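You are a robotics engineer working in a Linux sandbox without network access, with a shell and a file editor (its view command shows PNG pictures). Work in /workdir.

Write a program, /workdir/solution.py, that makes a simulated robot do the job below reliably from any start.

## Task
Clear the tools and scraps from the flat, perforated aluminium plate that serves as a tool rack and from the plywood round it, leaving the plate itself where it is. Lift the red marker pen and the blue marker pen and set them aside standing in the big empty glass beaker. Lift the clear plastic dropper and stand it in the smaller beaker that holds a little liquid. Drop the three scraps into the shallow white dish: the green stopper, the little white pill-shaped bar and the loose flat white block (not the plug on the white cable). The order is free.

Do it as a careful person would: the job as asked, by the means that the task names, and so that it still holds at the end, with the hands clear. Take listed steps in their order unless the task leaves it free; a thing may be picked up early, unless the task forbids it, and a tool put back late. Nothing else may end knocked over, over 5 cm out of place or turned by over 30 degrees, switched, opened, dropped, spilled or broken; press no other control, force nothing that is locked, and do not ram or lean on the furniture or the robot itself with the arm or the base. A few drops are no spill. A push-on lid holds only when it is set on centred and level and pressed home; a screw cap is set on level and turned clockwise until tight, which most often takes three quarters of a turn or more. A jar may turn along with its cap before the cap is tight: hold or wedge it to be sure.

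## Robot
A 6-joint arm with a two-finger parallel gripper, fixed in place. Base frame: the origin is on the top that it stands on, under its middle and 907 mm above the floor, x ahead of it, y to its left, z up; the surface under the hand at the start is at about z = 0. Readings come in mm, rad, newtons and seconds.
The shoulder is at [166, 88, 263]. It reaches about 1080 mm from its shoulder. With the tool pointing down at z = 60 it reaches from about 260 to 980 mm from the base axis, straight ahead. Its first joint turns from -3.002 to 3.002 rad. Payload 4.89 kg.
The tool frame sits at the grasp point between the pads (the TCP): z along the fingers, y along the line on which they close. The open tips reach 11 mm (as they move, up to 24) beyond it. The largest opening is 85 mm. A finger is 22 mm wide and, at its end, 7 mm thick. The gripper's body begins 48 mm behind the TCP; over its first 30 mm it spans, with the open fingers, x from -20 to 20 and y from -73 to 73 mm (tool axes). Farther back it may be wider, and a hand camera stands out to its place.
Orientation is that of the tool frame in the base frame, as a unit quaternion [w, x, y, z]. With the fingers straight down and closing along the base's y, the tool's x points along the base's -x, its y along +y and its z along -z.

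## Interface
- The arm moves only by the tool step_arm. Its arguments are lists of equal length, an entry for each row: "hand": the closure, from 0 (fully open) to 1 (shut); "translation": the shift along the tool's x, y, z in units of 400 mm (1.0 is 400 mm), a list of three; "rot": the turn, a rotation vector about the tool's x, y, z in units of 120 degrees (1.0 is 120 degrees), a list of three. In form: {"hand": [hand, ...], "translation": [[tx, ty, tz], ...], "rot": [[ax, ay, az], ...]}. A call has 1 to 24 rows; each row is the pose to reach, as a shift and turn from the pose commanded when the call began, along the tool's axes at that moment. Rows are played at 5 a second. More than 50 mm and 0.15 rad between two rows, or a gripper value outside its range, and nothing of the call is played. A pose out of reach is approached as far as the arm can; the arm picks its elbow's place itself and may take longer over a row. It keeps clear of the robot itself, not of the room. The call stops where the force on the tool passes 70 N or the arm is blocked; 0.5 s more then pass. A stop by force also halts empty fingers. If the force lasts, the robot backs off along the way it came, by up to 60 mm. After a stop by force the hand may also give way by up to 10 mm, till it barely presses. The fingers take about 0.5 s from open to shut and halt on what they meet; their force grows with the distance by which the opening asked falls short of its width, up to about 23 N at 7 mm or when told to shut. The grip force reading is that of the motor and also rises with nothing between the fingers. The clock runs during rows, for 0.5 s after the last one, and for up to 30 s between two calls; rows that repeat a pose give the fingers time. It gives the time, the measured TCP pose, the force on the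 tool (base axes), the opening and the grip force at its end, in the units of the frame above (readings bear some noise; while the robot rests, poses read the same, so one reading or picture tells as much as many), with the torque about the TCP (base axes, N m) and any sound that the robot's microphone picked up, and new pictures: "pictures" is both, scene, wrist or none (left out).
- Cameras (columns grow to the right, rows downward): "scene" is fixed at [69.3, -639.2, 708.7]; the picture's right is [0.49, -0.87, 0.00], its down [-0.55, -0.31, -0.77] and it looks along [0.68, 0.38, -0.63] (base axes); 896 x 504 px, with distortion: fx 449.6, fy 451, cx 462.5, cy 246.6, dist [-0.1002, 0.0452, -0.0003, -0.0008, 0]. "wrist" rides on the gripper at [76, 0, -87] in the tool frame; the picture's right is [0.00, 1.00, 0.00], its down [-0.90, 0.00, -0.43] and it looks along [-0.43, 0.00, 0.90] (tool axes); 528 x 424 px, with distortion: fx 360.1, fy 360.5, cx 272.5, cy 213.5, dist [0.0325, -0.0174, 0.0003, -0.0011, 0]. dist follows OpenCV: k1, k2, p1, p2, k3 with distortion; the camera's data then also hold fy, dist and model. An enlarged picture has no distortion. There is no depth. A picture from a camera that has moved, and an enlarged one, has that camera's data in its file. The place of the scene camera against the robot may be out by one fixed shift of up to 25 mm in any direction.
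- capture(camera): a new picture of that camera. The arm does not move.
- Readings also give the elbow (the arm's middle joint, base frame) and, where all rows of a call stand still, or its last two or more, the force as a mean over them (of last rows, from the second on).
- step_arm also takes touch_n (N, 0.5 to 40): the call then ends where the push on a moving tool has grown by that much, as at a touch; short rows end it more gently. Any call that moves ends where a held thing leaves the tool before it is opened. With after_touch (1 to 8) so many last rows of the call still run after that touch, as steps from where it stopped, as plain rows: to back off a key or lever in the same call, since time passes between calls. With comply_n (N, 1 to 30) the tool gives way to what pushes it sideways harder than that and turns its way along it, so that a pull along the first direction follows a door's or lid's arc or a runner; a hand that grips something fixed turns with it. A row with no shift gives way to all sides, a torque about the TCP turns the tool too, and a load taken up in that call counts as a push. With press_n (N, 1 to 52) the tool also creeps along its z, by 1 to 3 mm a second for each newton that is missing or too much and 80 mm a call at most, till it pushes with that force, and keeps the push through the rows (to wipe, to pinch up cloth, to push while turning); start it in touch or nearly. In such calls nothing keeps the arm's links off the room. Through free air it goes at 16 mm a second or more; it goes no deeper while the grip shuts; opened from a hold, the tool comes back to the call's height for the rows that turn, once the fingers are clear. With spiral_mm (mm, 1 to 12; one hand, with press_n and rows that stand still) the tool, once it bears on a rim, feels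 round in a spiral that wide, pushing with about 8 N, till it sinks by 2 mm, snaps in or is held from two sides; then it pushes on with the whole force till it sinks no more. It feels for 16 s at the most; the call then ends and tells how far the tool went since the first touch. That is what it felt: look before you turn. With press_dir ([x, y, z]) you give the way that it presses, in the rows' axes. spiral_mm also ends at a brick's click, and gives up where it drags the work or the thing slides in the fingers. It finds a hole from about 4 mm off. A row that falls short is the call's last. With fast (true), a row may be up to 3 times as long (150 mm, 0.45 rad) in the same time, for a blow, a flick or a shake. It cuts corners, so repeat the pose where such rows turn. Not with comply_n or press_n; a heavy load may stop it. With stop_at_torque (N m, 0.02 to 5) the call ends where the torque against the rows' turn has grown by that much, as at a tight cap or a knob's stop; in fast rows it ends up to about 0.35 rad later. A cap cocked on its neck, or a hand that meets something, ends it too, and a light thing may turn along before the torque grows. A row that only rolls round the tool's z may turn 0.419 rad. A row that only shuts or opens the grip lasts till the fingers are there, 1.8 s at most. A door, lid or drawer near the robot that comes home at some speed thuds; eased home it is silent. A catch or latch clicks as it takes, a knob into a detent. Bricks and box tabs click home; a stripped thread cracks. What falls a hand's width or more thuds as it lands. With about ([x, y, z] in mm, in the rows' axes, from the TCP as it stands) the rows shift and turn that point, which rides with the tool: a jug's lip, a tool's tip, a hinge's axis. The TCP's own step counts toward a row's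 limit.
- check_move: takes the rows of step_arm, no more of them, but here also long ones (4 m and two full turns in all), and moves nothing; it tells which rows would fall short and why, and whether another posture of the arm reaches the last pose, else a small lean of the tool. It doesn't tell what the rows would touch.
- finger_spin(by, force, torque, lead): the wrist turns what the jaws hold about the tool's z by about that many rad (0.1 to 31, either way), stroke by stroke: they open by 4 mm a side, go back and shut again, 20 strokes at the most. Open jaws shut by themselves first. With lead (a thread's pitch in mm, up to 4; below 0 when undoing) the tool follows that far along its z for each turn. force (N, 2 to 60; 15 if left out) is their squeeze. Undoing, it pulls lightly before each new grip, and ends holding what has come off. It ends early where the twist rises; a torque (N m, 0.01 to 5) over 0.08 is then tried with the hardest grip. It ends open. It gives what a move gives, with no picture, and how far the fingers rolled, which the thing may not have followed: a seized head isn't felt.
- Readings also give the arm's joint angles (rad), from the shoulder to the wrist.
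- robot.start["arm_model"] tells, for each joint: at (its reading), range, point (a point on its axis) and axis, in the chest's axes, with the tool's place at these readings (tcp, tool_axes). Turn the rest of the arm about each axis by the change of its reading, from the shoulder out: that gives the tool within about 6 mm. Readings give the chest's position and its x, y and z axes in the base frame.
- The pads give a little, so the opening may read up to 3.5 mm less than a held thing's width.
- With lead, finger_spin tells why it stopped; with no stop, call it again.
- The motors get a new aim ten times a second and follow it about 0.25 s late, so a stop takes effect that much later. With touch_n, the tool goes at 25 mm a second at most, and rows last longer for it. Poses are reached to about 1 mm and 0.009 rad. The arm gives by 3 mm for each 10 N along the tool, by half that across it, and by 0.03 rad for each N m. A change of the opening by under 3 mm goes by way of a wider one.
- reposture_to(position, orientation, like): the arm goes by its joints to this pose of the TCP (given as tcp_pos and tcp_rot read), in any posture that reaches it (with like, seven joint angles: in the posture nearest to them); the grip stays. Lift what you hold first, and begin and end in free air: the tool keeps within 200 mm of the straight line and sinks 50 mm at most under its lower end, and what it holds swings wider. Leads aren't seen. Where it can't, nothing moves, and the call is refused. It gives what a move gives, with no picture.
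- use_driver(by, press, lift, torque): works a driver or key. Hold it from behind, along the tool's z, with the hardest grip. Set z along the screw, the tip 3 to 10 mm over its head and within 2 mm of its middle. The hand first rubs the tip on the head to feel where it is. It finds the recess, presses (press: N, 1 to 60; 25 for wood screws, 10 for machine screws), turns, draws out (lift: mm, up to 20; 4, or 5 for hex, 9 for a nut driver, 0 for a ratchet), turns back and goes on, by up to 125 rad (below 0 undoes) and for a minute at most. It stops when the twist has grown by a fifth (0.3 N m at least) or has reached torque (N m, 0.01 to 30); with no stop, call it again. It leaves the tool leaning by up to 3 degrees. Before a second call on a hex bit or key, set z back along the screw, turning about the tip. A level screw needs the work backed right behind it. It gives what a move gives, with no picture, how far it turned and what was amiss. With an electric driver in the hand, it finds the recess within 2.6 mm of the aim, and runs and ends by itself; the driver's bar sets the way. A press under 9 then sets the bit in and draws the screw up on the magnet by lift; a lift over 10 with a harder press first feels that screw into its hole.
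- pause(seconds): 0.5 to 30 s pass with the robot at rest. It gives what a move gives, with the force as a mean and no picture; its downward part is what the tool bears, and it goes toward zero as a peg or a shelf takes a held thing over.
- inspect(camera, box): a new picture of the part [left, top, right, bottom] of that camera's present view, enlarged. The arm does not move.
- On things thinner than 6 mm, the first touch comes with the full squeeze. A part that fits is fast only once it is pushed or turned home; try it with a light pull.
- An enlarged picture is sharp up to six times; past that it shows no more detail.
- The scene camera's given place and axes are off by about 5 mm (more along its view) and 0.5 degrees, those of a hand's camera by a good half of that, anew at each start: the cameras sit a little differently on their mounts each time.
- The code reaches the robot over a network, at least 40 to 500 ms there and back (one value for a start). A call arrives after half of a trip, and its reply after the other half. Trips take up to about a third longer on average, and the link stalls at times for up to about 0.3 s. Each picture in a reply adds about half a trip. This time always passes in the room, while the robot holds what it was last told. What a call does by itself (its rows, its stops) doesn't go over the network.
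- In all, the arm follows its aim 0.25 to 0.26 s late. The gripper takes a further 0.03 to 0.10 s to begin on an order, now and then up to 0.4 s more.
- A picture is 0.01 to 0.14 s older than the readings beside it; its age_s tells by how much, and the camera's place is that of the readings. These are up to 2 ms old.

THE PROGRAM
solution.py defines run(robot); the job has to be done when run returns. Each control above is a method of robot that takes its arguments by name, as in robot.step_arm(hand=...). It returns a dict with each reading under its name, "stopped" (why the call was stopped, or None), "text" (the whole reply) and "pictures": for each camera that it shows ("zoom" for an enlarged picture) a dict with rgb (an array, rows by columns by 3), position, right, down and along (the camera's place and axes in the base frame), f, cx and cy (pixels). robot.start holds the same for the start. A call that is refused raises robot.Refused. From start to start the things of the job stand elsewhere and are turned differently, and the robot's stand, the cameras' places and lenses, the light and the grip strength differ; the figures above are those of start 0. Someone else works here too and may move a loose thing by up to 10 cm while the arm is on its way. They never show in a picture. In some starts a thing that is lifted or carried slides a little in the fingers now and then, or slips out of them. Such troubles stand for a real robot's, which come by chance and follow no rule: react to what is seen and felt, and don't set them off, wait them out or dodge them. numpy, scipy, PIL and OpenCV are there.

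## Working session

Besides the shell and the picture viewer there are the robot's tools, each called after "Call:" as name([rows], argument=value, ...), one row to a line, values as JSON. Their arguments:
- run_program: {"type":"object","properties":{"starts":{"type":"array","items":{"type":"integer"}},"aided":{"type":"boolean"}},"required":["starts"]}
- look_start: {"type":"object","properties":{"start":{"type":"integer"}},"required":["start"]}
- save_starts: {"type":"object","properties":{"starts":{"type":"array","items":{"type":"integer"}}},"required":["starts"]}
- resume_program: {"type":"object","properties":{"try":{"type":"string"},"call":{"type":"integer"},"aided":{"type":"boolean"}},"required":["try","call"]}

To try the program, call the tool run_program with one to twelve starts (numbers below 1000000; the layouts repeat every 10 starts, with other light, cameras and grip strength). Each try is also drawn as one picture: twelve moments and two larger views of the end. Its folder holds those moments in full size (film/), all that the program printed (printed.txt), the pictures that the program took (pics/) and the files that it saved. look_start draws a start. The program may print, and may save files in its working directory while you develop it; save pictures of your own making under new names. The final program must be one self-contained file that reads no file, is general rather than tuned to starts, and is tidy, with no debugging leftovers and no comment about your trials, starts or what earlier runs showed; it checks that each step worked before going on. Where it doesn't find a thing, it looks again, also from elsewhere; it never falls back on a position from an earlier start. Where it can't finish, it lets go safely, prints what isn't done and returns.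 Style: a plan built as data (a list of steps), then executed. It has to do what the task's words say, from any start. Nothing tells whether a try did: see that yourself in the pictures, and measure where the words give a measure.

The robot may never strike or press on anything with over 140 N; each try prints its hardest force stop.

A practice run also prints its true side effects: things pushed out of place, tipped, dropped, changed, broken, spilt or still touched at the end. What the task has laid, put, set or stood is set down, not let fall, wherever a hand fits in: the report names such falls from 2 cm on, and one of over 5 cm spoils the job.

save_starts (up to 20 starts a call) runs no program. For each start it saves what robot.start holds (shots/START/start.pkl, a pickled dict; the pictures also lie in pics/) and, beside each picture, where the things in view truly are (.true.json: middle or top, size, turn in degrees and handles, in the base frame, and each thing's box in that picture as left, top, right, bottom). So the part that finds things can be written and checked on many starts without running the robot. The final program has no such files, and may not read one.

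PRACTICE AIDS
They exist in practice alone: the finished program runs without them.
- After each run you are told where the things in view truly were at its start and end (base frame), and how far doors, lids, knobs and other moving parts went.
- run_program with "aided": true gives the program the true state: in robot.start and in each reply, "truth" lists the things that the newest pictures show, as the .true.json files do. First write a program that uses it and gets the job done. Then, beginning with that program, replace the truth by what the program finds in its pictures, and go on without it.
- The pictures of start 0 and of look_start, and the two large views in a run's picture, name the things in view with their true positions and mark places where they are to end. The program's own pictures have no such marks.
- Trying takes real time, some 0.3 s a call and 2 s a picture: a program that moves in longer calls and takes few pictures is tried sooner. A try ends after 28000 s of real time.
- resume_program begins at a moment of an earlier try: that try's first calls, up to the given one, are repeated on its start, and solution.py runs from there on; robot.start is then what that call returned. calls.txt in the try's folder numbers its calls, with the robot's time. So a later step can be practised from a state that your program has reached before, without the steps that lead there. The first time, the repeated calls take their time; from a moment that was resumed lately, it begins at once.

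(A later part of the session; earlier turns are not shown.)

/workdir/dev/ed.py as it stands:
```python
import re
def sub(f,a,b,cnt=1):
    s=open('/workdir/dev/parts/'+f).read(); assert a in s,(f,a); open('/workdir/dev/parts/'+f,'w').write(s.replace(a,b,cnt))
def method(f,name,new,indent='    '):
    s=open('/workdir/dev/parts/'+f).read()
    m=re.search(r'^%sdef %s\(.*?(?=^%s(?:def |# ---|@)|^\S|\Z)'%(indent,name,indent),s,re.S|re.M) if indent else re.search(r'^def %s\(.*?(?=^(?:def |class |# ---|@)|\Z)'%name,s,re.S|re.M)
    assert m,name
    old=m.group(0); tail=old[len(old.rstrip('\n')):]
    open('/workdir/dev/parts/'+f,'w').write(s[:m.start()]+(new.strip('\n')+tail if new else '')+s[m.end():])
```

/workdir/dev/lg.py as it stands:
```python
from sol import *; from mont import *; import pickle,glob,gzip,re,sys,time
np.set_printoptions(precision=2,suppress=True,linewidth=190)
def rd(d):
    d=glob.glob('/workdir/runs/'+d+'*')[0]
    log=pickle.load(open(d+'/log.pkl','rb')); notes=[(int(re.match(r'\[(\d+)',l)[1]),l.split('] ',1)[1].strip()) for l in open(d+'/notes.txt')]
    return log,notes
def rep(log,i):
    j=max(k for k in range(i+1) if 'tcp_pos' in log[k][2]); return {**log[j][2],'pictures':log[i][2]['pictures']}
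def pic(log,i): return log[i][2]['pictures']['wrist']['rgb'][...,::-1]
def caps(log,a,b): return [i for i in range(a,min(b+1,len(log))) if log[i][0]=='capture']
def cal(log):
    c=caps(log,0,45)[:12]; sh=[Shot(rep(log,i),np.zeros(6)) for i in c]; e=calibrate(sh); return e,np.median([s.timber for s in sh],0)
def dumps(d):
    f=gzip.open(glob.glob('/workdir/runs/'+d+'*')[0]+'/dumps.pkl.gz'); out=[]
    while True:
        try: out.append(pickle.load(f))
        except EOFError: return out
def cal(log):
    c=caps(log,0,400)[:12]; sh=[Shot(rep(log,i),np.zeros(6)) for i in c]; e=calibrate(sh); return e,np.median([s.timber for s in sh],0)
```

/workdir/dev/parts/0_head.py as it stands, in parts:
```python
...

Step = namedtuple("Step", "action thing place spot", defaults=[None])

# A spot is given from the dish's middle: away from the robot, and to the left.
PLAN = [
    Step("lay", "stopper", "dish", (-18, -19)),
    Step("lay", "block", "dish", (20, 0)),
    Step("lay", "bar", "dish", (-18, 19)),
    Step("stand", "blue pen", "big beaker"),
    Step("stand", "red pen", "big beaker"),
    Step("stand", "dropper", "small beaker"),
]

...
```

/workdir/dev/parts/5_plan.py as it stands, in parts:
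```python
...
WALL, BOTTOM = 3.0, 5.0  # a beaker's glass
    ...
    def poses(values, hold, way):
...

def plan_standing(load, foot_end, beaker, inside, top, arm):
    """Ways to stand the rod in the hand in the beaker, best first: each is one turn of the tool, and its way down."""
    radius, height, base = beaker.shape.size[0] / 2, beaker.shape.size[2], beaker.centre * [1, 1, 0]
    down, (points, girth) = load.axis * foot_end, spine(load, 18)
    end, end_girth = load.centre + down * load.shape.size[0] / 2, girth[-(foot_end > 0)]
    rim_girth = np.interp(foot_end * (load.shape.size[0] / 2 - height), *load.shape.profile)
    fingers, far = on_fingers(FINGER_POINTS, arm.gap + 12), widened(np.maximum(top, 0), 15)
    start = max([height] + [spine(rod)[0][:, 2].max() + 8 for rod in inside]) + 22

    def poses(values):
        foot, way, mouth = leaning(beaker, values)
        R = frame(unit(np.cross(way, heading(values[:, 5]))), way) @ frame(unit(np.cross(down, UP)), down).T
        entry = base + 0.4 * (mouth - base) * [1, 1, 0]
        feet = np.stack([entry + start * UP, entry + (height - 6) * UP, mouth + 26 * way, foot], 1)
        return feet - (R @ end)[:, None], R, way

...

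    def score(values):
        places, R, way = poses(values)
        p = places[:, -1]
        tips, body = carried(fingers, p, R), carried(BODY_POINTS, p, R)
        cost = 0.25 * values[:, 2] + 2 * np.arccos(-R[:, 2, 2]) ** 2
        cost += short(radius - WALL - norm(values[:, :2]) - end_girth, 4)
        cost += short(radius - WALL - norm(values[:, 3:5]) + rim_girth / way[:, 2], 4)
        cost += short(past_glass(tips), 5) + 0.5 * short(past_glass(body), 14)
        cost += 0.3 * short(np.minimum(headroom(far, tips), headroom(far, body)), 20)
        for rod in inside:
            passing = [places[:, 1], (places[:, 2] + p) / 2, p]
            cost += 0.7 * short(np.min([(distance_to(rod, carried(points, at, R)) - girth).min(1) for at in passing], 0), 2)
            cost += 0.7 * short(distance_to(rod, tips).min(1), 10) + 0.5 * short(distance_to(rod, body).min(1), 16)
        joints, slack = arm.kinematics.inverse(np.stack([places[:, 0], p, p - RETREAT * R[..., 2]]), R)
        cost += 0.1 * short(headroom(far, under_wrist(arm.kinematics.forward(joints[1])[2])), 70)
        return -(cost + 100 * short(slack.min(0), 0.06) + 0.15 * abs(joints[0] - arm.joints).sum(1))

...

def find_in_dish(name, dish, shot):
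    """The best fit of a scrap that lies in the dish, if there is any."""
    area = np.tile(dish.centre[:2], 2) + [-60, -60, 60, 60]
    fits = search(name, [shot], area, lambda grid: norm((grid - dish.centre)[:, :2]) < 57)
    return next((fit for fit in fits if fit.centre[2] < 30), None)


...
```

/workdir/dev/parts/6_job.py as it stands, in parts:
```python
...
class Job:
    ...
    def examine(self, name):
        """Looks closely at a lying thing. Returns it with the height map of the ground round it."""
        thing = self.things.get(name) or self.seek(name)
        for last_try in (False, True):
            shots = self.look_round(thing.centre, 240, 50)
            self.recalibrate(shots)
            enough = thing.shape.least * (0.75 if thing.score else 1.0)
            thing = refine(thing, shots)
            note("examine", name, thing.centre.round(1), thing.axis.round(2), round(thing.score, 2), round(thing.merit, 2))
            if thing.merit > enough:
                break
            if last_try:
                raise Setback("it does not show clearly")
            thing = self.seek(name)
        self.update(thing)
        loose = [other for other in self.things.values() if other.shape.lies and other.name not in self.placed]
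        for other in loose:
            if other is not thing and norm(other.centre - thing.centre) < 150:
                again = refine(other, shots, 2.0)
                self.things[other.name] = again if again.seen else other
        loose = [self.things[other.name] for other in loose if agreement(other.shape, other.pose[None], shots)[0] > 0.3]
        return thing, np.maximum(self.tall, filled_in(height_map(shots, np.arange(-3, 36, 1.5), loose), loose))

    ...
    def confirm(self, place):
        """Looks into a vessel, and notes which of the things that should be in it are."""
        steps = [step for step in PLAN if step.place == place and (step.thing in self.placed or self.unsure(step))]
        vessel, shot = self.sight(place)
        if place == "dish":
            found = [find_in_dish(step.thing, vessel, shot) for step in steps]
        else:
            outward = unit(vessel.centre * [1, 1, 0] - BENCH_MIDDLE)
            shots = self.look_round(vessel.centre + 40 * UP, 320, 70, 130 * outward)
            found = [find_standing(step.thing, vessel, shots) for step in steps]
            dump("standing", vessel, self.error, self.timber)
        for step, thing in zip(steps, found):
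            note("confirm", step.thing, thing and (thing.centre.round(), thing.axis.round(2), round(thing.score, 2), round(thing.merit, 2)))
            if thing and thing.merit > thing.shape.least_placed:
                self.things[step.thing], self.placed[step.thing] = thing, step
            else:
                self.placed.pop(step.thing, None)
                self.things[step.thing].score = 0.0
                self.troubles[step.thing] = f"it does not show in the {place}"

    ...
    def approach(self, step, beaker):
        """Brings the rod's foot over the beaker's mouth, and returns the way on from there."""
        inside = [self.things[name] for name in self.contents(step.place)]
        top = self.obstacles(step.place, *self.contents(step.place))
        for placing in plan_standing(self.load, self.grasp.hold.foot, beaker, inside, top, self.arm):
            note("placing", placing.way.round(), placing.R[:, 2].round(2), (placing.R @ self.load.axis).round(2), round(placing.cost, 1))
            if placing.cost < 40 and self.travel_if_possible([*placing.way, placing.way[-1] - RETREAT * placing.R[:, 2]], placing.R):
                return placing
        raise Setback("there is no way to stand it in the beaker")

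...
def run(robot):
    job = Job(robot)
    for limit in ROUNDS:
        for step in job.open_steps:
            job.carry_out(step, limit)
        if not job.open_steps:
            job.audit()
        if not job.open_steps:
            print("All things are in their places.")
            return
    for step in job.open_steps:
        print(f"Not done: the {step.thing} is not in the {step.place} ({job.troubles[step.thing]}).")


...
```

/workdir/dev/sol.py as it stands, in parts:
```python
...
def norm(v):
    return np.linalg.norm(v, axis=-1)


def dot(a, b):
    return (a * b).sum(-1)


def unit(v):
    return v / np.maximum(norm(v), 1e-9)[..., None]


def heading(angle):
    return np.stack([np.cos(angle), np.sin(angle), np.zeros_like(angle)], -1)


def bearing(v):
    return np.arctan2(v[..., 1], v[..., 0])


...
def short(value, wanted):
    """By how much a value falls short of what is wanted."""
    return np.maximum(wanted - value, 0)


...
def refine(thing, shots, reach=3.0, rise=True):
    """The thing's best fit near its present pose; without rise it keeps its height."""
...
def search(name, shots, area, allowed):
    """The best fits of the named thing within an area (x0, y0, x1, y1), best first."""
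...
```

```bash
cd /workdir/runs; for d in 011_*; do echo "== $d"; grep -E "SETBACK|STOPPED|route|grasp|hover|shut|lowered|confirm|examine" $d/notes.txt | cut -c1-170; done
```

```text
== 011_start12
[39 83s] examine bar [ 969.7 -244.2    6. ] [0.83 0.56 0.  ] 0.95 0.9
[39 83s] grasp bar [ 969.3 -246.1   30.2] [-0.75 -0.65 -0.12] [ 0.12  0.04 -0.99] gap 21.0 sink 4.9 enough 0.0 cost 10.9 (-10, 10, 8.5, False, 0, 0.0, 0.0)
[44 100s] hover bar [-0.9 -0.7  0.1] 0.96 of 0.95 gap 21.3
[47 106s] lowered, no touch
[48 114s] shut 8.6 11.9 [0.4, 0.8, 2.8] tipz -0.2
[55 125s] lowered 9.0 [0.5, -0.5, 0.1] 8.6
[62 133s] confirm bar (array([ 722., -364.,   -7.]), array([-0.87,  0.49, -0.  ]), 0.78, 0.73)
[65 134s] confirm bar (array([ 722., -364.,   -9.]), array([-0.87,  0.49, -0.  ]), 0.78, 0.72)
== 011_start2
[39 88s] examine bar [ 969.1 -244.1    6.5] [0.82 0.57 0.  ] 0.95 0.88
[39 88s] grasp bar [ 966.3 -244.1   30.7] [-0.81 -0.58 -0.07] [ 0.1  -0.02 -1.  ] gap 19.3 sink 5.3 enough 0.4 cost 6.6 (-10, 10, 8.5, False, 0, 0.0, 0.0)
[44 106s] hover bar [-0.7 -0.8  0.1] 0.98 of 0.95 gap 19.7
[47 113s] lowered 0.8 [0.4, -0.1, 0.5] 19.7
[49 116s] shut 8.8 19.8 [-0.4, -0.4, -0.2] tipz 1.2
[56 128s] lowered 9.4 [-0.1, 0.5, 0.4] 8.4
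[63 137s] confirm bar (array([ 678., -378.,   22.]), array([0.06, 1.  , 0.  ]), 0.29, 0.29)
[66 139s] confirm bar (array([ 722., -366.,   -4.]), array([ 0.88, -0.48,  0.  ]), 0.69, 0.6)
[69 141s] confirm bar (array([ 723., -366.,   -9.]), array([-0.88,  0.48, -0.  ]), 0.71, 0.62)
== 011_start22
[39 84s] examine bar [ 969.5 -243.3    4.8] [0.82 0.57 0.  ] 0.95 0.88
[39 84s] grasp bar [ 967.6 -245.3   29. ] [-0.81 -0.57 -0.11] [ 0.11  0.04 -0.99] gap 19.5 sink 5.0 enough 0.1 cost 10.9 (-10, 10, 8.5, False, 0, 0.0, 0.0)
[44 101s] hover bar [-1.2 -0.5  0.1] 0.99 of 0.95 gap 19.3
[47 107s] lowered 1.6 [0.5, 0.6, 0.7] 19.3
[49 110s] shut 8.9 16.8 [0.4, 0.1, -0.5] tipz 0.4
[56 122s] lowered 7.7 [-0.1, -1.0, 0.2] 8.9
[63 130s] confirm bar (array([ 722., -363.,  -16.]), array([-0.88,  0.48, -0.  ]), 0.59, 0.5)
[66 131s] confirm bar (array([ 722., -363.,   -9.]), array([-0.87,  0.5 , -0.  ]), 0.63, 0.53)
== 011_start32
[39 84s] examine bar [ 969.9 -244.4    5.7] [0.82 0.57 0.  ] 0.95 0.89
[39 84s] grasp bar [ 968.9 -244.8   29.9] [-0.75 -0.66 -0.06] [ 0.1  -0.02 -0.99] gap 22.1 sink 5.3 enough 0.4 cost 6.7 (-10, 10, 8.5, False, 0, 0.0, 0.0)
[44 100s] hover bar [-0.7 -0.4  0.1] 0.98 of 0.95 gap 22.0
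[47 107s] lowered 1.5 [-0.9, -0.5, 0.6] 22.0
[49 111s] shut 8.4 31.1 [1.1, -0.5, 0.9] tipz 1.8
[53 116s]   STOPPED stopped in row 3: the held thing left the tool; the commanded pose is now the measured one
[53 116s] SETBACK bar it slipped out of the fingers
[64 126s] examine bar [ 951.7 -261.8   15. ] [0.71 0.7  0.  ] 0.76 0.49
[82 144s] examine bar [ 957.  -256.1   16.1] [0.7  0.72 0.  ] 0.95 0.9
[82 144s] grasp bar [ 955.6 -255.6   40.3] [-0.71 -0.71 -0.03] [ 0.05 -0.01 -1.  ] gap 21.9 sink 5.7 enough 0.8 cost 1.6 (-10, 10, 8.5, False, 0, 0.0, 0.0)
[86 158s] hover bar [-1.1  0.5  0. ] 0.98 of 0.95 gap 22.1
[89 164s] lowered 2.2 [0.3, 0.4, 1.0] 22.1
[91 174s] shut 8.9 10.3 [-0.3, 0.6, 0.4] tipz 12.5
[98 185s] lowered 6.8 [-0.1, 0.0, 0.5] 8.9
[105 193s] confirm bar (array([ 722., -366.,  -16.]), array([-0.88,  0.47, -0.  ]), 0.7, 0.63)
[108 194s] confirm bar (array([ 721., -365.,  -10.]), array([-0.88,  0.47, -0.  ]), 0.73, 0.65)
== 011_start42
[39 84s] examine bar [ 969.9 -243.4    5.9] [0.83 0.56 0.  ] 0.95 0.89
[39 84s] grasp bar [ 968.7 -245.6   29.9] [-0.74 -0.66 -0.14] [ 0.13  0.07 -0.99] gap 22.3 sink 4.7 enough -0.2 cost 10.0 (-10, 10, 8.5, False, 0, 0.0, 0.0)
[44 101s] hover bar [-0.4 -0.3  0.1] 0.98 of 0.95 gap 22.4
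[47 107s] lowered 0.7 [-0.4, 0.2, 0.8] 22.4
[49 110s] shut 9.0 37.9 [0.7, -0.4, 0.2] tipz 1.0
[56 121s] lowered 8.6 [1.0, -0.3, 0.6] 9.0
[63 129s] confirm bar (array([ 723., -363.,  -11.]), array([-0.88,  0.48, -0.  ]), 0.73, 0.63)
[66 131s] confirm bar (array([ 724., -363.,  -16.]), array([-0.87,  0.49, -0.  ]), 0.72, 0.65)
== 011_start52
[39 94s] examine bar [ 969.2 -243.9    6.5] [0.83 0.56 0.  ] 0.95 0.88
[39 94s] grasp bar [ 968.3 -244.7   30.8] [-0.77 -0.63 -0.09] [ 0.11  0.   -0.99] gap 20.6 sink 5.2 enough 0.3 cost 7.5 (-10, 10, 8.5, False, 0, 0.0, 0.0)
[44 111s] hover bar [-0.4 -0.5  0.1] 0.99 of 0.95 gap 21.2
[47 118s] lowered, no touch
[48 121s] shut 8.7 26.4 [0.5, -0.2, 0.2] tipz -0.3
[55 133s] lowered 9.4 [0.3, -0.3, 0.8] 8.7
[62 142s] confirm bar (array([ 723., -364.,  -16.]), array([-0.87,  0.48, -0.  ]), 0.71, 0.68)
[65 145s] confirm bar (array([ 723., -364.,  -21.]), array([-0.87,  0.49, -0.  ]), 0.7, 0.65)
```

```bash
cd /workdir/dev; cat > t15.py <<'E'
from lg import *
for d,a,b in (('011_start32',46,55),('009_start22',286,295),('009_start17',146,155),('011_start2',47,57)):
    log,notes=rd(d); print(d)
    for i in range(a,b):
        n,k,r=log[i]
        if 'finger_gap' in r: print(i,n,r['clock'],len(k.get('hand',[])),r['finger_gap'],r['finger_force'],r['tcp_pos'],(r.get('stopped') or '')[:60],[l for l in r['text'].split('\n') if 'ound' in l or 'heard' in l])
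E
python t15.py
```

```text
011_start32
46 step_arm 103.8 8 22.0 0.0 [970.4, -245.2, 36.8]  []
47 step_arm 106.7 12 22.0 0.0 [968.6, -244.5, 26.1] stopped in row 11: the force on the tool changed by as much  []
48 step_arm 107.7 2 22.0 0.1 [968.7, -244.6, 27.9]  []
49 step_arm 110.9 6 8.4 31.1 [968.5, -245.1, 27.8]  []
50 step_arm 112.5 5 8.4 30.2 [968.7, -244.3, 39.4]  []
51 step_arm 114.0 4 8.4 29.9 [968.7, -244.0, 68.8]  []
53 step_arm 115.5 13 0.4 0.1 [945.5, -273.8, 68.0] stopped in row 3: the held thing left the tool; the commande []
54 step_arm 117.1 5 0.4 0.0 [946.2, -272.0, 94.5]  []
009_start22
286 step_arm 451.0 9 17.8 0.0 [965.2, -247.0, 32.3]  []
287 step_arm 452.7 8 17.8 0.1 [965.6, -248.1, 29.6] stopped in row 5: the force on the tool changed by as much a []
288 step_arm 453.8 2 17.8 0.0 [965.6, -246.9, 30.6]  []
289 step_arm 455.4 5 7.8 29.7 [965.6, -247.0, 30.4]  []
290 step_arm 457.1 5 7.8 29.7 [965.5, -248.4, 43.4]  []
291 step_arm 458.7 5 7.8 29.8 [966.3, -248.3, 83.2]  []
293 step_arm 461.6 13 0.1 23.4 [816.0, -322.7, 171.6] stopped in row 10: the held thing left the tool; the command ['heard: thud']
294 step_arm 462.8 3 0.1 23.7 [816.7, -321.4, 181.1]  []
009_start17
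147 step_arm 277.2 8 29.5 0.0 [862.1, -281.8, 84.4]  []
149 step_arm 280.0 8 29.5 0.0 [862.4, -281.8, 49.6]  []
150 step_arm 282.8 10 29.5 0.0 [862.0, -283.5, 38.7]  []
151 step_arm 284.9 6 16.6 31.3 [862.0, -283.6, 38.7]  []
152 step_arm 286.7 5 16.6 30.9 [862.1, -282.8, 50.5]  []
153 step_arm 289.0 11 0.0 26.0 [861.4, -282.7, 126.7] stopped in row 9: the held thing left the tool; the commande []
154 step_arm 290.4 3 0.0 25.8 [860.7, -282.5, 136.1]  []
011_start2
47 step_arm 112.6 11 19.7 0.1 [968.0, -244.7, 26.2] stopped in row 11: the force on the tool changed by as much  []
48 step_arm 113.8 2 19.7 0.1 [967.9, -244.1, 27.1]  []
49 step_arm 116.2 5 8.8 19.8 [967.9, -244.1, 27.2]  []
50 step_arm 118.0 5 8.8 20.0 [968.0, -245.1, 39.5]  []
51 step_arm 119.5 4 8.8 19.8 [967.2, -244.1, 66.9]  []
53 step_arm 123.2 13 8.4 20.2 [720.6, -360.5, 68.4]  []
55 step_arm 126.0 8 8.4 19.5 [719.1, -363.0, 36.0]  []
56 step_arm 127.9 13 8.4 19.9 [720.4, -363.7, 31.3] stopped in row 6: the force on the tool changed by as much a []
```

```bash
cd /workdir/runs; for d in 010_*; do echo "== $d"; grep -E "confirm (red|blue|dropper)" $d/notes.txt | tail -3| cut -c1-170; grep placing $d/notes.txt | sed 's/\[\[.*\]\]//' | cut -c1-150; done; cd ../dev; python - <<'E'
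from lg import *
log,_=rd('010_start21'); print([t for t in log[-1][2]['truth'] if 'pen' in t['name'] or 'drop' in t['name']])
E
```

```text
== 010_start12
[346 492s] confirm blue pen (array([ 266., -304.,   69.]), array([0.03, 0.33, 0.94]), 0.79, 0.79)
[346 492s] confirm red pen (array([ 270., -335.,   71.]), array([-0.28, -0.18,  0.94]), 0.39, 0.39)
[358 506s] confirm dropper (array([ 434., -580.,   71.]), array([ 0.54,  0.17, -0.83]), 0.58, 0.58)
[130 231s] placing  [ 0.03  0.81 -0.58] [0.01 0.33 0.94] 2.0
[190 306s] placing  [-0.78 -0.28 -0.55] [-0.23 -0.23  0.95] 2.3
[201 316s] placing  [-0.77 -0.23 -0.6 ] [-0.23 -0.22  0.95] 1.8
[261 390s] placing  [-0.54 -0.35 -0.77] [ 0.43  0.19 -0.88] 1.1
== 010_start21
[451 754s] confirm blue pen (array([ 311., -383.,   71.]), array([ 0.07, -0.45,  0.89]), 0.18, 0.18)
[451 754s] confirm red pen (array([ 337., -379.,   73.]), array([-0.4 , -0.25,  0.88]), 0.36, 0.36)
[463 769s] confirm dropper (array([ 558., -635.,   71.]), array([ 0.44,  0.36, -0.82]), 0.74, 0.74)
[152 281s] placing  [-0.63 -0.46 -0.62] [-0.27 -0.27  0.92] 2.2
[217 372s] placing  [-0.41 -0.49 -0.77] [ 0.35  0.31 -0.88] 1.1
[270 448s] placing  [-0.94  0.15 -0.3 ] [-0.02 -0.01  1.  ] 6.5
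[289 481s] placing  [-0.94  0.16 -0.3 ] [-0.03  0.    1.  ] 6.3
[336 564s] placing  [-0.95  0.11 -0.3 ] [-0.04 -0.02  1.  ] 6.4
[355 598s] placing  [-0.14 -0.9  -0.41] [-0.05 -0.15  0.99] 6.8
[403 687s] placing  [-0.13 -0.91 -0.4 ] [ 0.04  0.19 -0.98] 4.4
== 010_start22
[347 499s] confirm blue pen (array([ 270., -302.,   68.]), array([0.04, 0.35, 0.93]), 0.43, 0.43)
[347 499s] confirm red pen (array([ 275., -336.,   71.]), array([-0.21, -0.21,  0.95]), 0.42, 0.42)
[359 513s] confirm dropper (array([ 436., -583.,   70.]), array([ 0.45,  0.33, -0.83]), 0.58, 0.58)
[130 234s] placing  [ 0.12  0.81 -0.57] [0.05 0.31 0.95] 2.1
[141 244s] placing  [ 0.11  0.83 -0.55] [0.07 0.32 0.95] 2.0
[201 319s] placing  [-0.8  -0.34 -0.49] [-0.16 -0.19  0.97] 2.6
[262 396s] placing  [-0.49 -0.41 -0.77] [ 0.36  0.3  -0.88] 1.1
== 010_start23
[326 446s] confirm blue pen (array([ 308., -293.,   70.]), array([-0.31,  0.06,  0.95]), 0.35, 0.35)
[326 446s] confirm red pen (array([ 291., -335.,   73.]), array([0.01, 0.  , 1.  ]), 0.57, 0.57)
[338 458s] confirm dropper (array([ 424., -622.,   74.]), array([ 0.48,  0.25, -0.84]), 0.59, 0.59)
[150 250s] placing  [-0.19  0.75 -0.63] [-0.1   0.38  0.92] 1.8
[161 258s] placing  [-0.29  0.68 -0.67] [-0.15  0.36  0.92] 1.4
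[223 329s] placing  [-0.5   0.77 -0.39] [-0.06  0.12  0.99] 3.2
[281 399s] placing  [-0.51 -0.38 -0.77] [ 0.41  0.23 -0.88] 1.1
== 010_start25
[316 437s] confirm blue pen (array([ 453., -252.,   70.]), array([0.15, 0.23, 0.96]), 0.38, 0.38)
[316 437s] confirm red pen (array([ 440., -280.,   67.]), array([ 0.32, -0.28,  0.9 ]), 0.53, 0.53)
[328 449s] confirm dropper (array([ 394., -507.,   72.]), array([ 0.45,  0.24, -0.86]), 0.63, 0.63)
[152 252s] placing  [-0.47 -0.61 -0.63] [-0.27 -0.28  0.92] 1.7
[205 314s] placing  [ 0.31 -0.85 -0.42] [-0.03 -0.16  0.99] 3.4
[216 324s] placing  [ 0.36 -0.8  -0.48] [ 0.01 -0.18  0.98] 2.6
[271 394s] placing  [-0.55 -0.41 -0.73] [ 0.4   0.25 -0.88] 1.3
== 010_start28
[333 524s] confirm blue pen (array([ 523., -569.,   69.]), array([-0.19, -0.28,  0.94]), 0.34, 0.34)
[333 524s] confirm red pen (array([ 558., -585.,   73.]), array([ 0.  , -0.01,  1.  ]), 0.52, 0.52)
[345 536s] confirm dropper (array([ 296., -398.,   71.]), array([-0.35,  0.41, -0.84]), 0.78, 0.78)
[152 276s] placing  [-0.65 -0.44 -0.62] [-0.37 -0.1   0.92] 1.9
[163 285s] placing  [-0.64 -0.36 -0.67] [-0.37 -0.11  0.92] 1.4
[217 366s] placing  [-0.84 -0.37 -0.41] [-0.14  0.01  0.99] 6.7
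[229 381s] placing  [-0.83 -0.36 -0.43] [-0.12  0.02  0.99] 5.0
[285 467s] placing  [ 0.42 -0.49 -0.76] [-0.31  0.36 -0.88] 1.2
== 010_start29
[320 589s] confirm blue pen (array([ 362., -427.,   67.]), array([ 0.34, -0.23,  0.91]), 0.51, 0.51)
[320 589s] confirm red pen (array([ 352., -397.,   71.]), array([-0.19,  0.06,  0.98]), 0.29, 0.29)
[332 605s] confirm dropper (array([ 466., -549.,   72.]), array([ 0.4 ,  0.38, -0.84]), 0.64, 0.64)
[152 317s] placing  [ 0.82 -0.13 -0.55] [ 0.27 -0.19  0.94] 2.2
[208 415s] placing  [ 0.62  0.74 -0.26] [-0.12  0.07  0.99] 4.6
[264 514s] placing  [-0.49 -0.35 -0.8 ] [ 0.42  0.2  -0.88] 0.9
[275 526s] placing  [-0.44 -0.4  -0.8 ] [ 0.32  0.34 -0.88] 0.9
[{'name': 'marker pen', 'centre': [319.0, -378.0, 71.0], 'size': [135.0, 20.0, 18.0], 'yaw': -123.0, 'tilt': 73, 'foot_top_z': [3.0, 138.0]}, {'name': 'marker pen', 'centre': [337.0, -393.0, 68.0], 'size': [135.0, 20.0, 18.0], 'yaw': 42.0, 'tilt': 65, 'foot_top_z': [3.0, 134.0]}, {'name': 'dropper', 'centre': [557.0, -634.0, 72.0], 'size': [155.0, 13.0, 14.0], 'yaw': 42.0, 'tilt': 56, 'foot_top_z': [4.0, 141.0]}]
```

```bash
cd /workdir/dev; cat > e.py <<'E'
from ed import *
sub('0_head.py','''Step = namedtuple("Step", "action thing place spot", defaults=[None])

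# A spot is given from the dish's middle: away from the robot, and to the left.
PLAN = [
    Step("lay", "stopper", "dish", (-18, -19)),
    Step("lay", "block", "dish", (20, 0)),
    Step("lay", "bar", "dish", (-18, 19)),
    Step("stand", "blue pen", "big beaker"),
    Step("stand", "red pen", "big beaker"),
    Step("stand", "dropper", "small beaker"),
]''','''Step = namedtuple("Step", "action thing place spot lean", defaults=[None, None])

# A spot is given from the dish's middle: away from the robot, and to the left. A lean is the most that is wanted, in degrees.
PLAN = [
    Step("lay", "stopper", "dish", spot=(-18, -19)),
    Step("lay", "block", "dish", spot=(20, 0)),
    Step("lay", "bar", "dish", spot=(-18, 19)),
    Step("stand", "blue pen", "big beaker", lean=24),
    Step("stand", "red pen", "big beaker", lean=24),
    Step("stand", "dropper", "small beaker", lean=14),
]''')
sub('5_plan.py','def plan_standing(load, foot_end, beaker, inside, top, arm):','def plan_standing(load, foot_end, lean, beaker, inside, top, arm):')
sub('5_plan.py','''    def score(values):
        places, R, way = poses(values)
''','''    def lean_at_rest(foot, mouth):
        ahead = dot(foot, unit(mouth - foot))
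        to_rim = np.sqrt(short(dot(foot, foot), (radius - WALL - rim_girth) ** 2 + ahead ** 2)) - ahead
        return np.degrees(np.arctan2(to_rim, height - BOTTOM))

    def score(values):
        places, R, way = poses(values)
''')
sub('5_plan.py','''cost = 0.25 * values[:, 2] + 2 * np.arccos(-R[:, 2, 2]) ** 2
''','''cost = 0.25 * values[:, 2] + 2 * np.arccos(-R[:, 2, 2].clip(-1, 1)) ** 2
        cost += 0.2 * short(lean, lean_at_rest(values[:, :2], values[:, 3:5]))
''')
method('5_plan.py','find_in_dish','''
def find_in_dish(thing, dish, shot):
    """The best fit of a scrap that lies in the dish, where it was laid or elsewhere, if there is any."""
    def inside(points):
        return norm((points - dish.centre)[..., :2]) < 57
    fits = search(thing.name, [shot], np.tile(dish.centre[:2], 2) + [-60, -60, 60, 60], inside)
    fits.append(refine(replace(thing, axis=heading(bearing(thing.axis))), [shot]))
    return max((fit for fit in fits if inside(fit.centre) and fit.centre[2] < 30), key=lambda fit: fit.merit, default=None)
''',indent='')
sub('6_job.py','find_in_dish(step.thing, vessel, shot)','find_in_dish(self.things[step.thing], vessel, shot)')
sub('6_job.py','plan_standing(self.load, self.grasp.hold.foot, beaker,','plan_standing(self.load, self.grasp.hold.foot, step.lean, beaker,')
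sub('6_job.py','''job.troubles[step.thing]}).")''','''job.troubles.get(step.thing, 'it was not seen there')}).")''')
sub('6_job.py','''not in self.placed]

def run''','''not in self.placed]


def run''')
E
python e.py; ./build.sh; cat > override.py <<'E'
PLAN=[s for s in PLAN if s.thing=='dropper']
ROUNDS=(20,30,30)
E
```

```text
(no output)
```

Call:
run_program(starts=[10,11,14,16,17,18,19], aided=true)

```text
start 10: the program ran to its end; ended at 154 s after 96 calls; force stops 0; side effects: none; picture: runs/012_start10/film.png
truly, at the start (base frame, mm): marker pen middle [639.0, -148.0, 19.0], turned 134.0 degrees; lab beaker middle [571.0, -551.0, 48.0], turned -144.0 degrees; marker pen middle [879.0, -304.0, 21.0], turned 42.0 degrees; dropper middle [737.0, -240.0, 9.0], turned 119.0 degrees; small beaker middle [532.0, -457.0, 37.0], turned -46.0 degrees; green tube stopper middle [747.0, -115.0, 10.0], turned -91.0 degrees; weighing boat middle [693.0, -424.0, 10.0], turned -45.0 degrees; white ptfe spacer middle [517.0, -285.0, 4.0], turned 36.0 degrees; large stir bar middle [853.0, -301.0, 16.0], turned -165.0 degrees
truly, at the end (base frame, mm): marker pen middle [639.0, -148.0, 19.0], turned 134.0 degrees; lab beaker middle [571.0, -551.0, 48.0], turned -144.0 degrees; marker pen middle [879.0, -304.0, 21.0], turned 42.0 degrees; dropper middle [526.0, -476.0, 71.0], turned 84.0 degrees; small beaker middle [532.0, -457.0, 37.0], turned -46.0 degrees; green tube stopper middle [747.0, -115.0, 10.0], turned -91.0 degrees; weighing boat middle [693.0, -424.0, 10.0], turned -45.0 degrees; white ptfe spacer middle [517.0, -285.0, 4.0], turned 36.0 degrees; large stir bar middle [853.0, -301.0, 16.0], turned -165.0 degrees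; white data connector middle [623.0, -462.0, 4.0], turned -40.0 degrees; white data cable middle [695.0, -271.0, 6.0]
All things are in their places.

start 11: the program ran to its end; ended at 185 s after 96 calls; force stops 0; side effects: none; picture: runs/012_start11/film.png
truly, at the start (base frame, mm): marker pen middle [675.0, -193.0, 19.0], turned -28.0 degrees; lab beaker middle [338.0, -379.0, 48.0], turned -91.0 degrees; marker pen middle [848.0, -406.0, 15.0], turned -110.0 degrees; dropper middle [811.0, -280.0, 7.0], turned 45.0 degrees; small beaker middle [571.0, -623.0, 37.0], turned 144.0 degrees; green tube stopper middle [816.0, -343.0, 10.0], turned -156.0 degrees; weighing boat middle [729.0, -459.0, 10.0], turned -45.0 degrees; white ptfe spacer middle [669.0, -232.0, 4.0], turned -160.0 degrees; reaction vial cap middle [338.0, 298.0, 151.0], turned -55.0 degrees; clamp jaw middle [349.0, 311.0, 123.0], turned to -0.8 degrees (shut -3.0, open 25.0); reaction vial middle [338.0, 298.0, 118.0], turned -55.0 degrees; open vial middle [461.0, -55.0, 58.0], turned -45.0 degrees; second tweezer leg middle [512.0, 168.0, 18.0], turned to 0.0 degrees (shut 0.0, open 4.0); capillary fitting middle [359.0, 62.0, 17.0], turned 46.0 degrees; small wrench middle [388.0, 47.0, 15.0], turned 26.0 degrees; ferrule middle [479.0, 194.0, 17.0], turned -48.0 degrees
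truly, at the end (base frame, mm): marker pen middle [675.0, -192.0, 19.0], turned -28.0 degrees; lab beaker middle [338.0, -379.0, 48.0], turned -91.0 degrees; marker pen middle [848.0, -406.0, 15.0], turned -110.0 degrees; dropper middle [562.0, -638.0, 73.0], turned 46.0 degrees; small beaker middle [571.0, -623.0, 37.0], turned 144.0 degrees; green tube stopper middle [816.0, -343.0, 10.0], turned -156.0 degrees; weighing boat middle [729.0, -459.0, 10.0], turned -45.0 degrees; white ptfe spacer middle [669.0, -232.0, 4.0], turned -160.0 degrees; white data connector middle [659.0, -498.0, 4.0], turned -40.0 degrees
truly, parts that move: clamp jaw turns from -3 (shut) to 25 (open) degrees: -0.8 at the start, -0.8 to -0.8 on the way, -0.8 at the end; second tweezer leg turns from 0 (shut) to 4 (open) degrees: 0 at the start, 0 to 0 on the way, 0 at the end
All things are in their places.

start 14: the program ran to its end; ended at 162 s after 94 calls; force stops 0; side effects: none; picture: runs/012_start14/film.png
truly, at the start (base frame, mm): marker pen middle [822.0, -172.0, 18.0], turned -107.0 degrees; lab beaker middle [360.0, -381.0, 48.0], turned -17.0 degrees; marker pen middle [915.0, -342.0, 21.0], turned 45.0 degrees; dropper middle [682.0, -264.0, 7.0], turned -62.0 degrees; small beaker middle [393.0, -544.0, 37.0], turned -46.0 degrees; green tube stopper middle [837.0, -409.0, 10.0], turned -164.0 degrees; weighing boat middle [728.0, -460.0, 10.0], turned -45.0 degrees; white ptfe spacer middle [592.0, -337.0, 4.0], turned 145.0 degrees; large stir bar middle [811.0, -374.0, 4.0], turned 68.0 degrees
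truly, at the end (base frame, mm): marker pen middle [822.0, -172.0, 18.0], turned -107.0 degrees; lab beaker middle [360.0, -381.0, 48.0], turned -17.0 degrees; marker pen middle [915.0, -342.0, 21.0], turned 45.0 degrees; dropper middle [410.0, -540.0, 72.0], turned -161.0 degrees; small beaker middle [393.0, -544.0, 37.0], turned -46.0 degrees; green tube stopper middle [837.0, -409.0, 10.0], turned -164.0 degrees; weighing boat middle [728.0, -460.0, 10.0], turned -45.0 degrees; white ptfe spacer middle [592.0, -337.0, 4.0], turned 145.0 degrees; large stir bar middle [811.0, -374.0, 4.0], turned 68.0 degrees
All things are in their places.

start 16: the program ran to its end; ended at 163 s after 95 calls; force stops 0; side effects: none; picture: runs/012_start16/film.png
truly, at the start (base frame, mm): marker pen middle [705.0, -124.0, 9.0], turned -120.0 degrees; lab beaker middle [229.0, -326.0, 48.0], turned -4.0 degrees; marker pen middle [879.0, -306.0, 21.0], turned 45.0 degrees; dropper middle [672.0, -214.0, 7.0], turned -43.0 degrees; small beaker middle [484.0, -628.0, 37.0], turned 175.0 degrees; green tube stopper middle [863.0, -240.0, 22.0], turned -45.0 degrees; weighing boat middle [693.0, -424.0, 10.0], turned -45.0 degrees; white ptfe spacer middle [643.0, -241.0, 4.0], turned -38.0 degrees; large stir bar middle [854.0, -369.0, 4.0], turned 92.0 degrees; white data connector middle [623.0, -463.0, 4.0], turned -40.0 degrees
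truly, at the end (base frame, mm): marker pen middle [705.0, -124.0, 9.0], turned -120.0 degrees; lab beaker middle [229.0, -326.0, 48.0], turned -4.0 degrees; marker pen middle [879.0, -306.0, 21.0], turned 45.0 degrees; dropper middle [496.0, -615.0, 72.0], turned -136.0 degrees; small beaker middle [484.0, -628.0, 37.0], turned 175.0 degrees; green tube stopper middle [863.0, -240.0, 22.0], turned -45.0 degrees; weighing boat middle [693.0, -424.0, 10.0], turned -45.0 degrees; white ptfe spacer middle [643.0, -241.0, 4.0], turned -38.0 degrees; large stir bar middle [854.0, -369.0, 4.0], turned 92.0 degrees; white data connector middle [623.0, -463.0, 4.0], turned -40.0 degrees
All things are in their places.

start 17: the program ran to its end; ended at 163 s after 94 calls; force stops 0; side effects: none; picture: runs/012_start17/film.png
truly, at the start (base frame, mm): marker pen middle [589.0, -227.0, 9.0], turned -13.0 degrees; lab beaker middle [308.0, -339.0, 48.0], turned -177.0 degrees; marker pen middle [839.0, -331.0, 15.0], turned -114.0 degrees; dropper middle [731.0, -132.0, 3.0], turned 71.0 degrees; small beaker middle [522.0, -380.0, 37.0], turned 22.0 degrees; green tube stopper middle [871.0, -230.0, 22.0], turned 168.0 degrees; weighing boat middle [728.0, -389.0, 10.0], turned -45.0 degrees; white ptfe spacer middle [790.0, -123.0, 4.0], turned -121.0 degrees; large stir bar middle [818.0, -254.0, 4.0], turned -145.0 degrees; vial cap middle [552.0, -58.0, 65.0], turned -45.0 degrees; aluminum vial block middle [552.0, -96.0, 33.0], turned -45.0 degrees; vial cap middle [539.0, -45.0, 65.0], turned -45.0 degrees; sample vial middle [552.0, -58.0, 49.0], turned -45.0 degrees; open vial middle [442.0, -3.0, 58.0], turned -45.0 degrees;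 sample vial middle [539.0, -45.0, 49.0], turned -45.0 degrees; white data connector middle [659.0, -427.0, 4.0], turned -40.0 degrees
truly, at the end (base frame, mm): marker pen middle [589.0, -227.0, 9.0], turned -13.0 degrees; lab beaker middle [308.0, -339.0, 48.0], turned -177.0 degrees; marker pen middle [839.0, -331.0, 15.0], turned -114.0 degrees; dropper middle [511.0, -399.0, 70.0], turned 54.0 degrees; small beaker middle [522.0, -380.0, 37.0], turned 22.0 degrees; green tube stopper middle [871.0, -230.0, 22.0], turned 168.0 degrees; weighing boat middle [728.0, -389.0, 10.0], turned -45.0 degrees; white ptfe spacer middle [790.0, -123.0, 4.0], turned -121.0 degrees; large stir bar middle [818.0, -254.0, 4.0], turned -145.0 degrees; white data connector middle [659.0, -427.0, 4.0], turned -40.0 degrees; white data cable middle [731.0, -237.0, 6.0]; aluminum vial block middle [552.0, -96.0, 33.0], turned -45.0 degrees; vial cap middle [552.0, -58.0, 65.0], turned -45.0 degrees
All things are in their places.

start 18: the program ran to its end; ended at 164 s after 112 calls; force stops 0; side effects: none; picture: runs/012_start18/film.png
truly, at the start (base frame, mm): marker pen middle [679.0, -98.0, 9.0], turned -150.0 degrees; lab beaker middle [549.0, -568.0, 48.0], turned -130.0 degrees; marker pen middle [844.0, -271.0, 21.0], turned 45.0 degrees; dropper middle [574.0, -159.0, 12.0], turned -173.0 degrees; small beaker middle [286.0, -383.0, 37.0], turned 23.0 degrees; green tube stopper middle [827.0, -205.0, 22.0], turned -45.0 degrees; weighing boat middle [658.0, -389.0, 10.0], turned -45.0 degrees; white ptfe spacer middle [692.0, -280.0, 4.0], turned 2.0 degrees; large stir bar middle [750.0, -314.0, 4.0], turned 58.0 degrees; open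 vial middle [390.0, 16.0, 58.0], turned -45.0 degrees; open vial middle [371.0, -3.0, 58.0], turned -45.0 degrees; vial cap middle [468.0, -45.0, 65.0], turned -45.0 degrees; vial cap middle [481.0, -58.0, 65.0], turned -45.0 degrees; sample vial middle [468.0, -45.0, 49.0], turned -45.0 degrees; sample vial middle [481.0, -58.0, 49.0], turned -45.0 degrees; washer middle [375.0, 27.0, 14.0], turned -47.0 degrees
truly, at the end (base frame, mm): marker pen middle [680.0, -99.0, 9.0], turned -153.0 degrees; lab beaker middle [549.0, -568.0, 48.0], turned -130.0 degrees; marker pen middle [844.0, -271.0, 21.0], turned 45.0 degrees; dropper middle [304.0, -373.0, 71.0], turned -156.0 degrees; small beaker middle [286.0, -383.0, 37.0], turned 23.0 degrees; green tube stopper middle [827.0, -205.0, 22.0], turned -45.0 degrees; weighing boat middle [658.0, -389.0, 10.0], turned -45.0 degrees; white ptfe spacer middle [692.0, -280.0, 4.0], turned 2.0 degrees; large stir bar middle [750.0, -314.0, 4.0], turned 58.0 degrees
All things are in their places.

start 19: the program ran to its end; ended at 144 s after 95 calls; force stops 0; side effects: none; picture: runs/012_start19/film.png
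truly, at the start (base frame, mm): marker pen middle [715.0, -207.0, 13.0], turned 106.0 degrees; lab beaker middle [357.0, -418.0, 48.0], turned -145.0 degrees; marker pen middle [816.0, -373.0, 16.0], turned -145.0 degrees; dropper middle [636.0, -357.0, 5.0], turned 17.0 degrees; small beaker middle [477.0, -533.0, 37.0], turned 42.0 degrees; green tube stopper middle [896.0, -243.0, 10.0], turned -41.0 degrees; weighing boat middle [693.0, -425.0, 10.0], turned -45.0 degrees; white ptfe spacer middle [768.0, -336.0, 4.0], turned -91.0 degrees; large stir bar middle [789.0, -295.0, 4.0], turned -124.0 degrees; vial cap middle [517.0, -93.0, 65.0], turned -45.0 degrees; vial cap middle [504.0, -80.0, 65.0], turned -45.0 degrees; aluminum vial block middle [516.0, -131.0, 33.0], turned -45.0 degrees; white data connector middle [623.0, -462.0, 4.0], turned -40.0 degrees; white data cable middle [696.0, -272.0, 6.0]; sample vial middle [517.0, -93.0, 49.0], turned -45.0 degrees; sample vial middle [504.0, -80.0, 49.0], turned -45.0 degrees
truly, at the end (base frame, mm): marker pen middle [715.0, -207.0, 13.0], turned 106.0 degrees; lab beaker middle [357.0, -418.0, 48.0], turned -145.0 degrees; marker pen middle [816.0, -373.0, 16.0], turned -145.0 degrees; dropper middle [460.0, -544.0, 71.0], turned 40.0 degrees; small beaker middle [477.0, -533.0, 37.0], turned 42.0 degrees; green tube stopper middle [896.0, -243.0, 10.0], turned -41.0 degrees; weighing boat middle [693.0, -425.0, 10.0], turned -45.0 degrees; white ptfe spacer middle [768.0, -336.0, 4.0], turned -91.0 degrees; large stir bar middle [789.0, -295.0, 4.0], turned -124.0 degrees; white data connector middle [623.0, -462.0, 4.0], turned -40.0 degrees
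All things are in their places.
```

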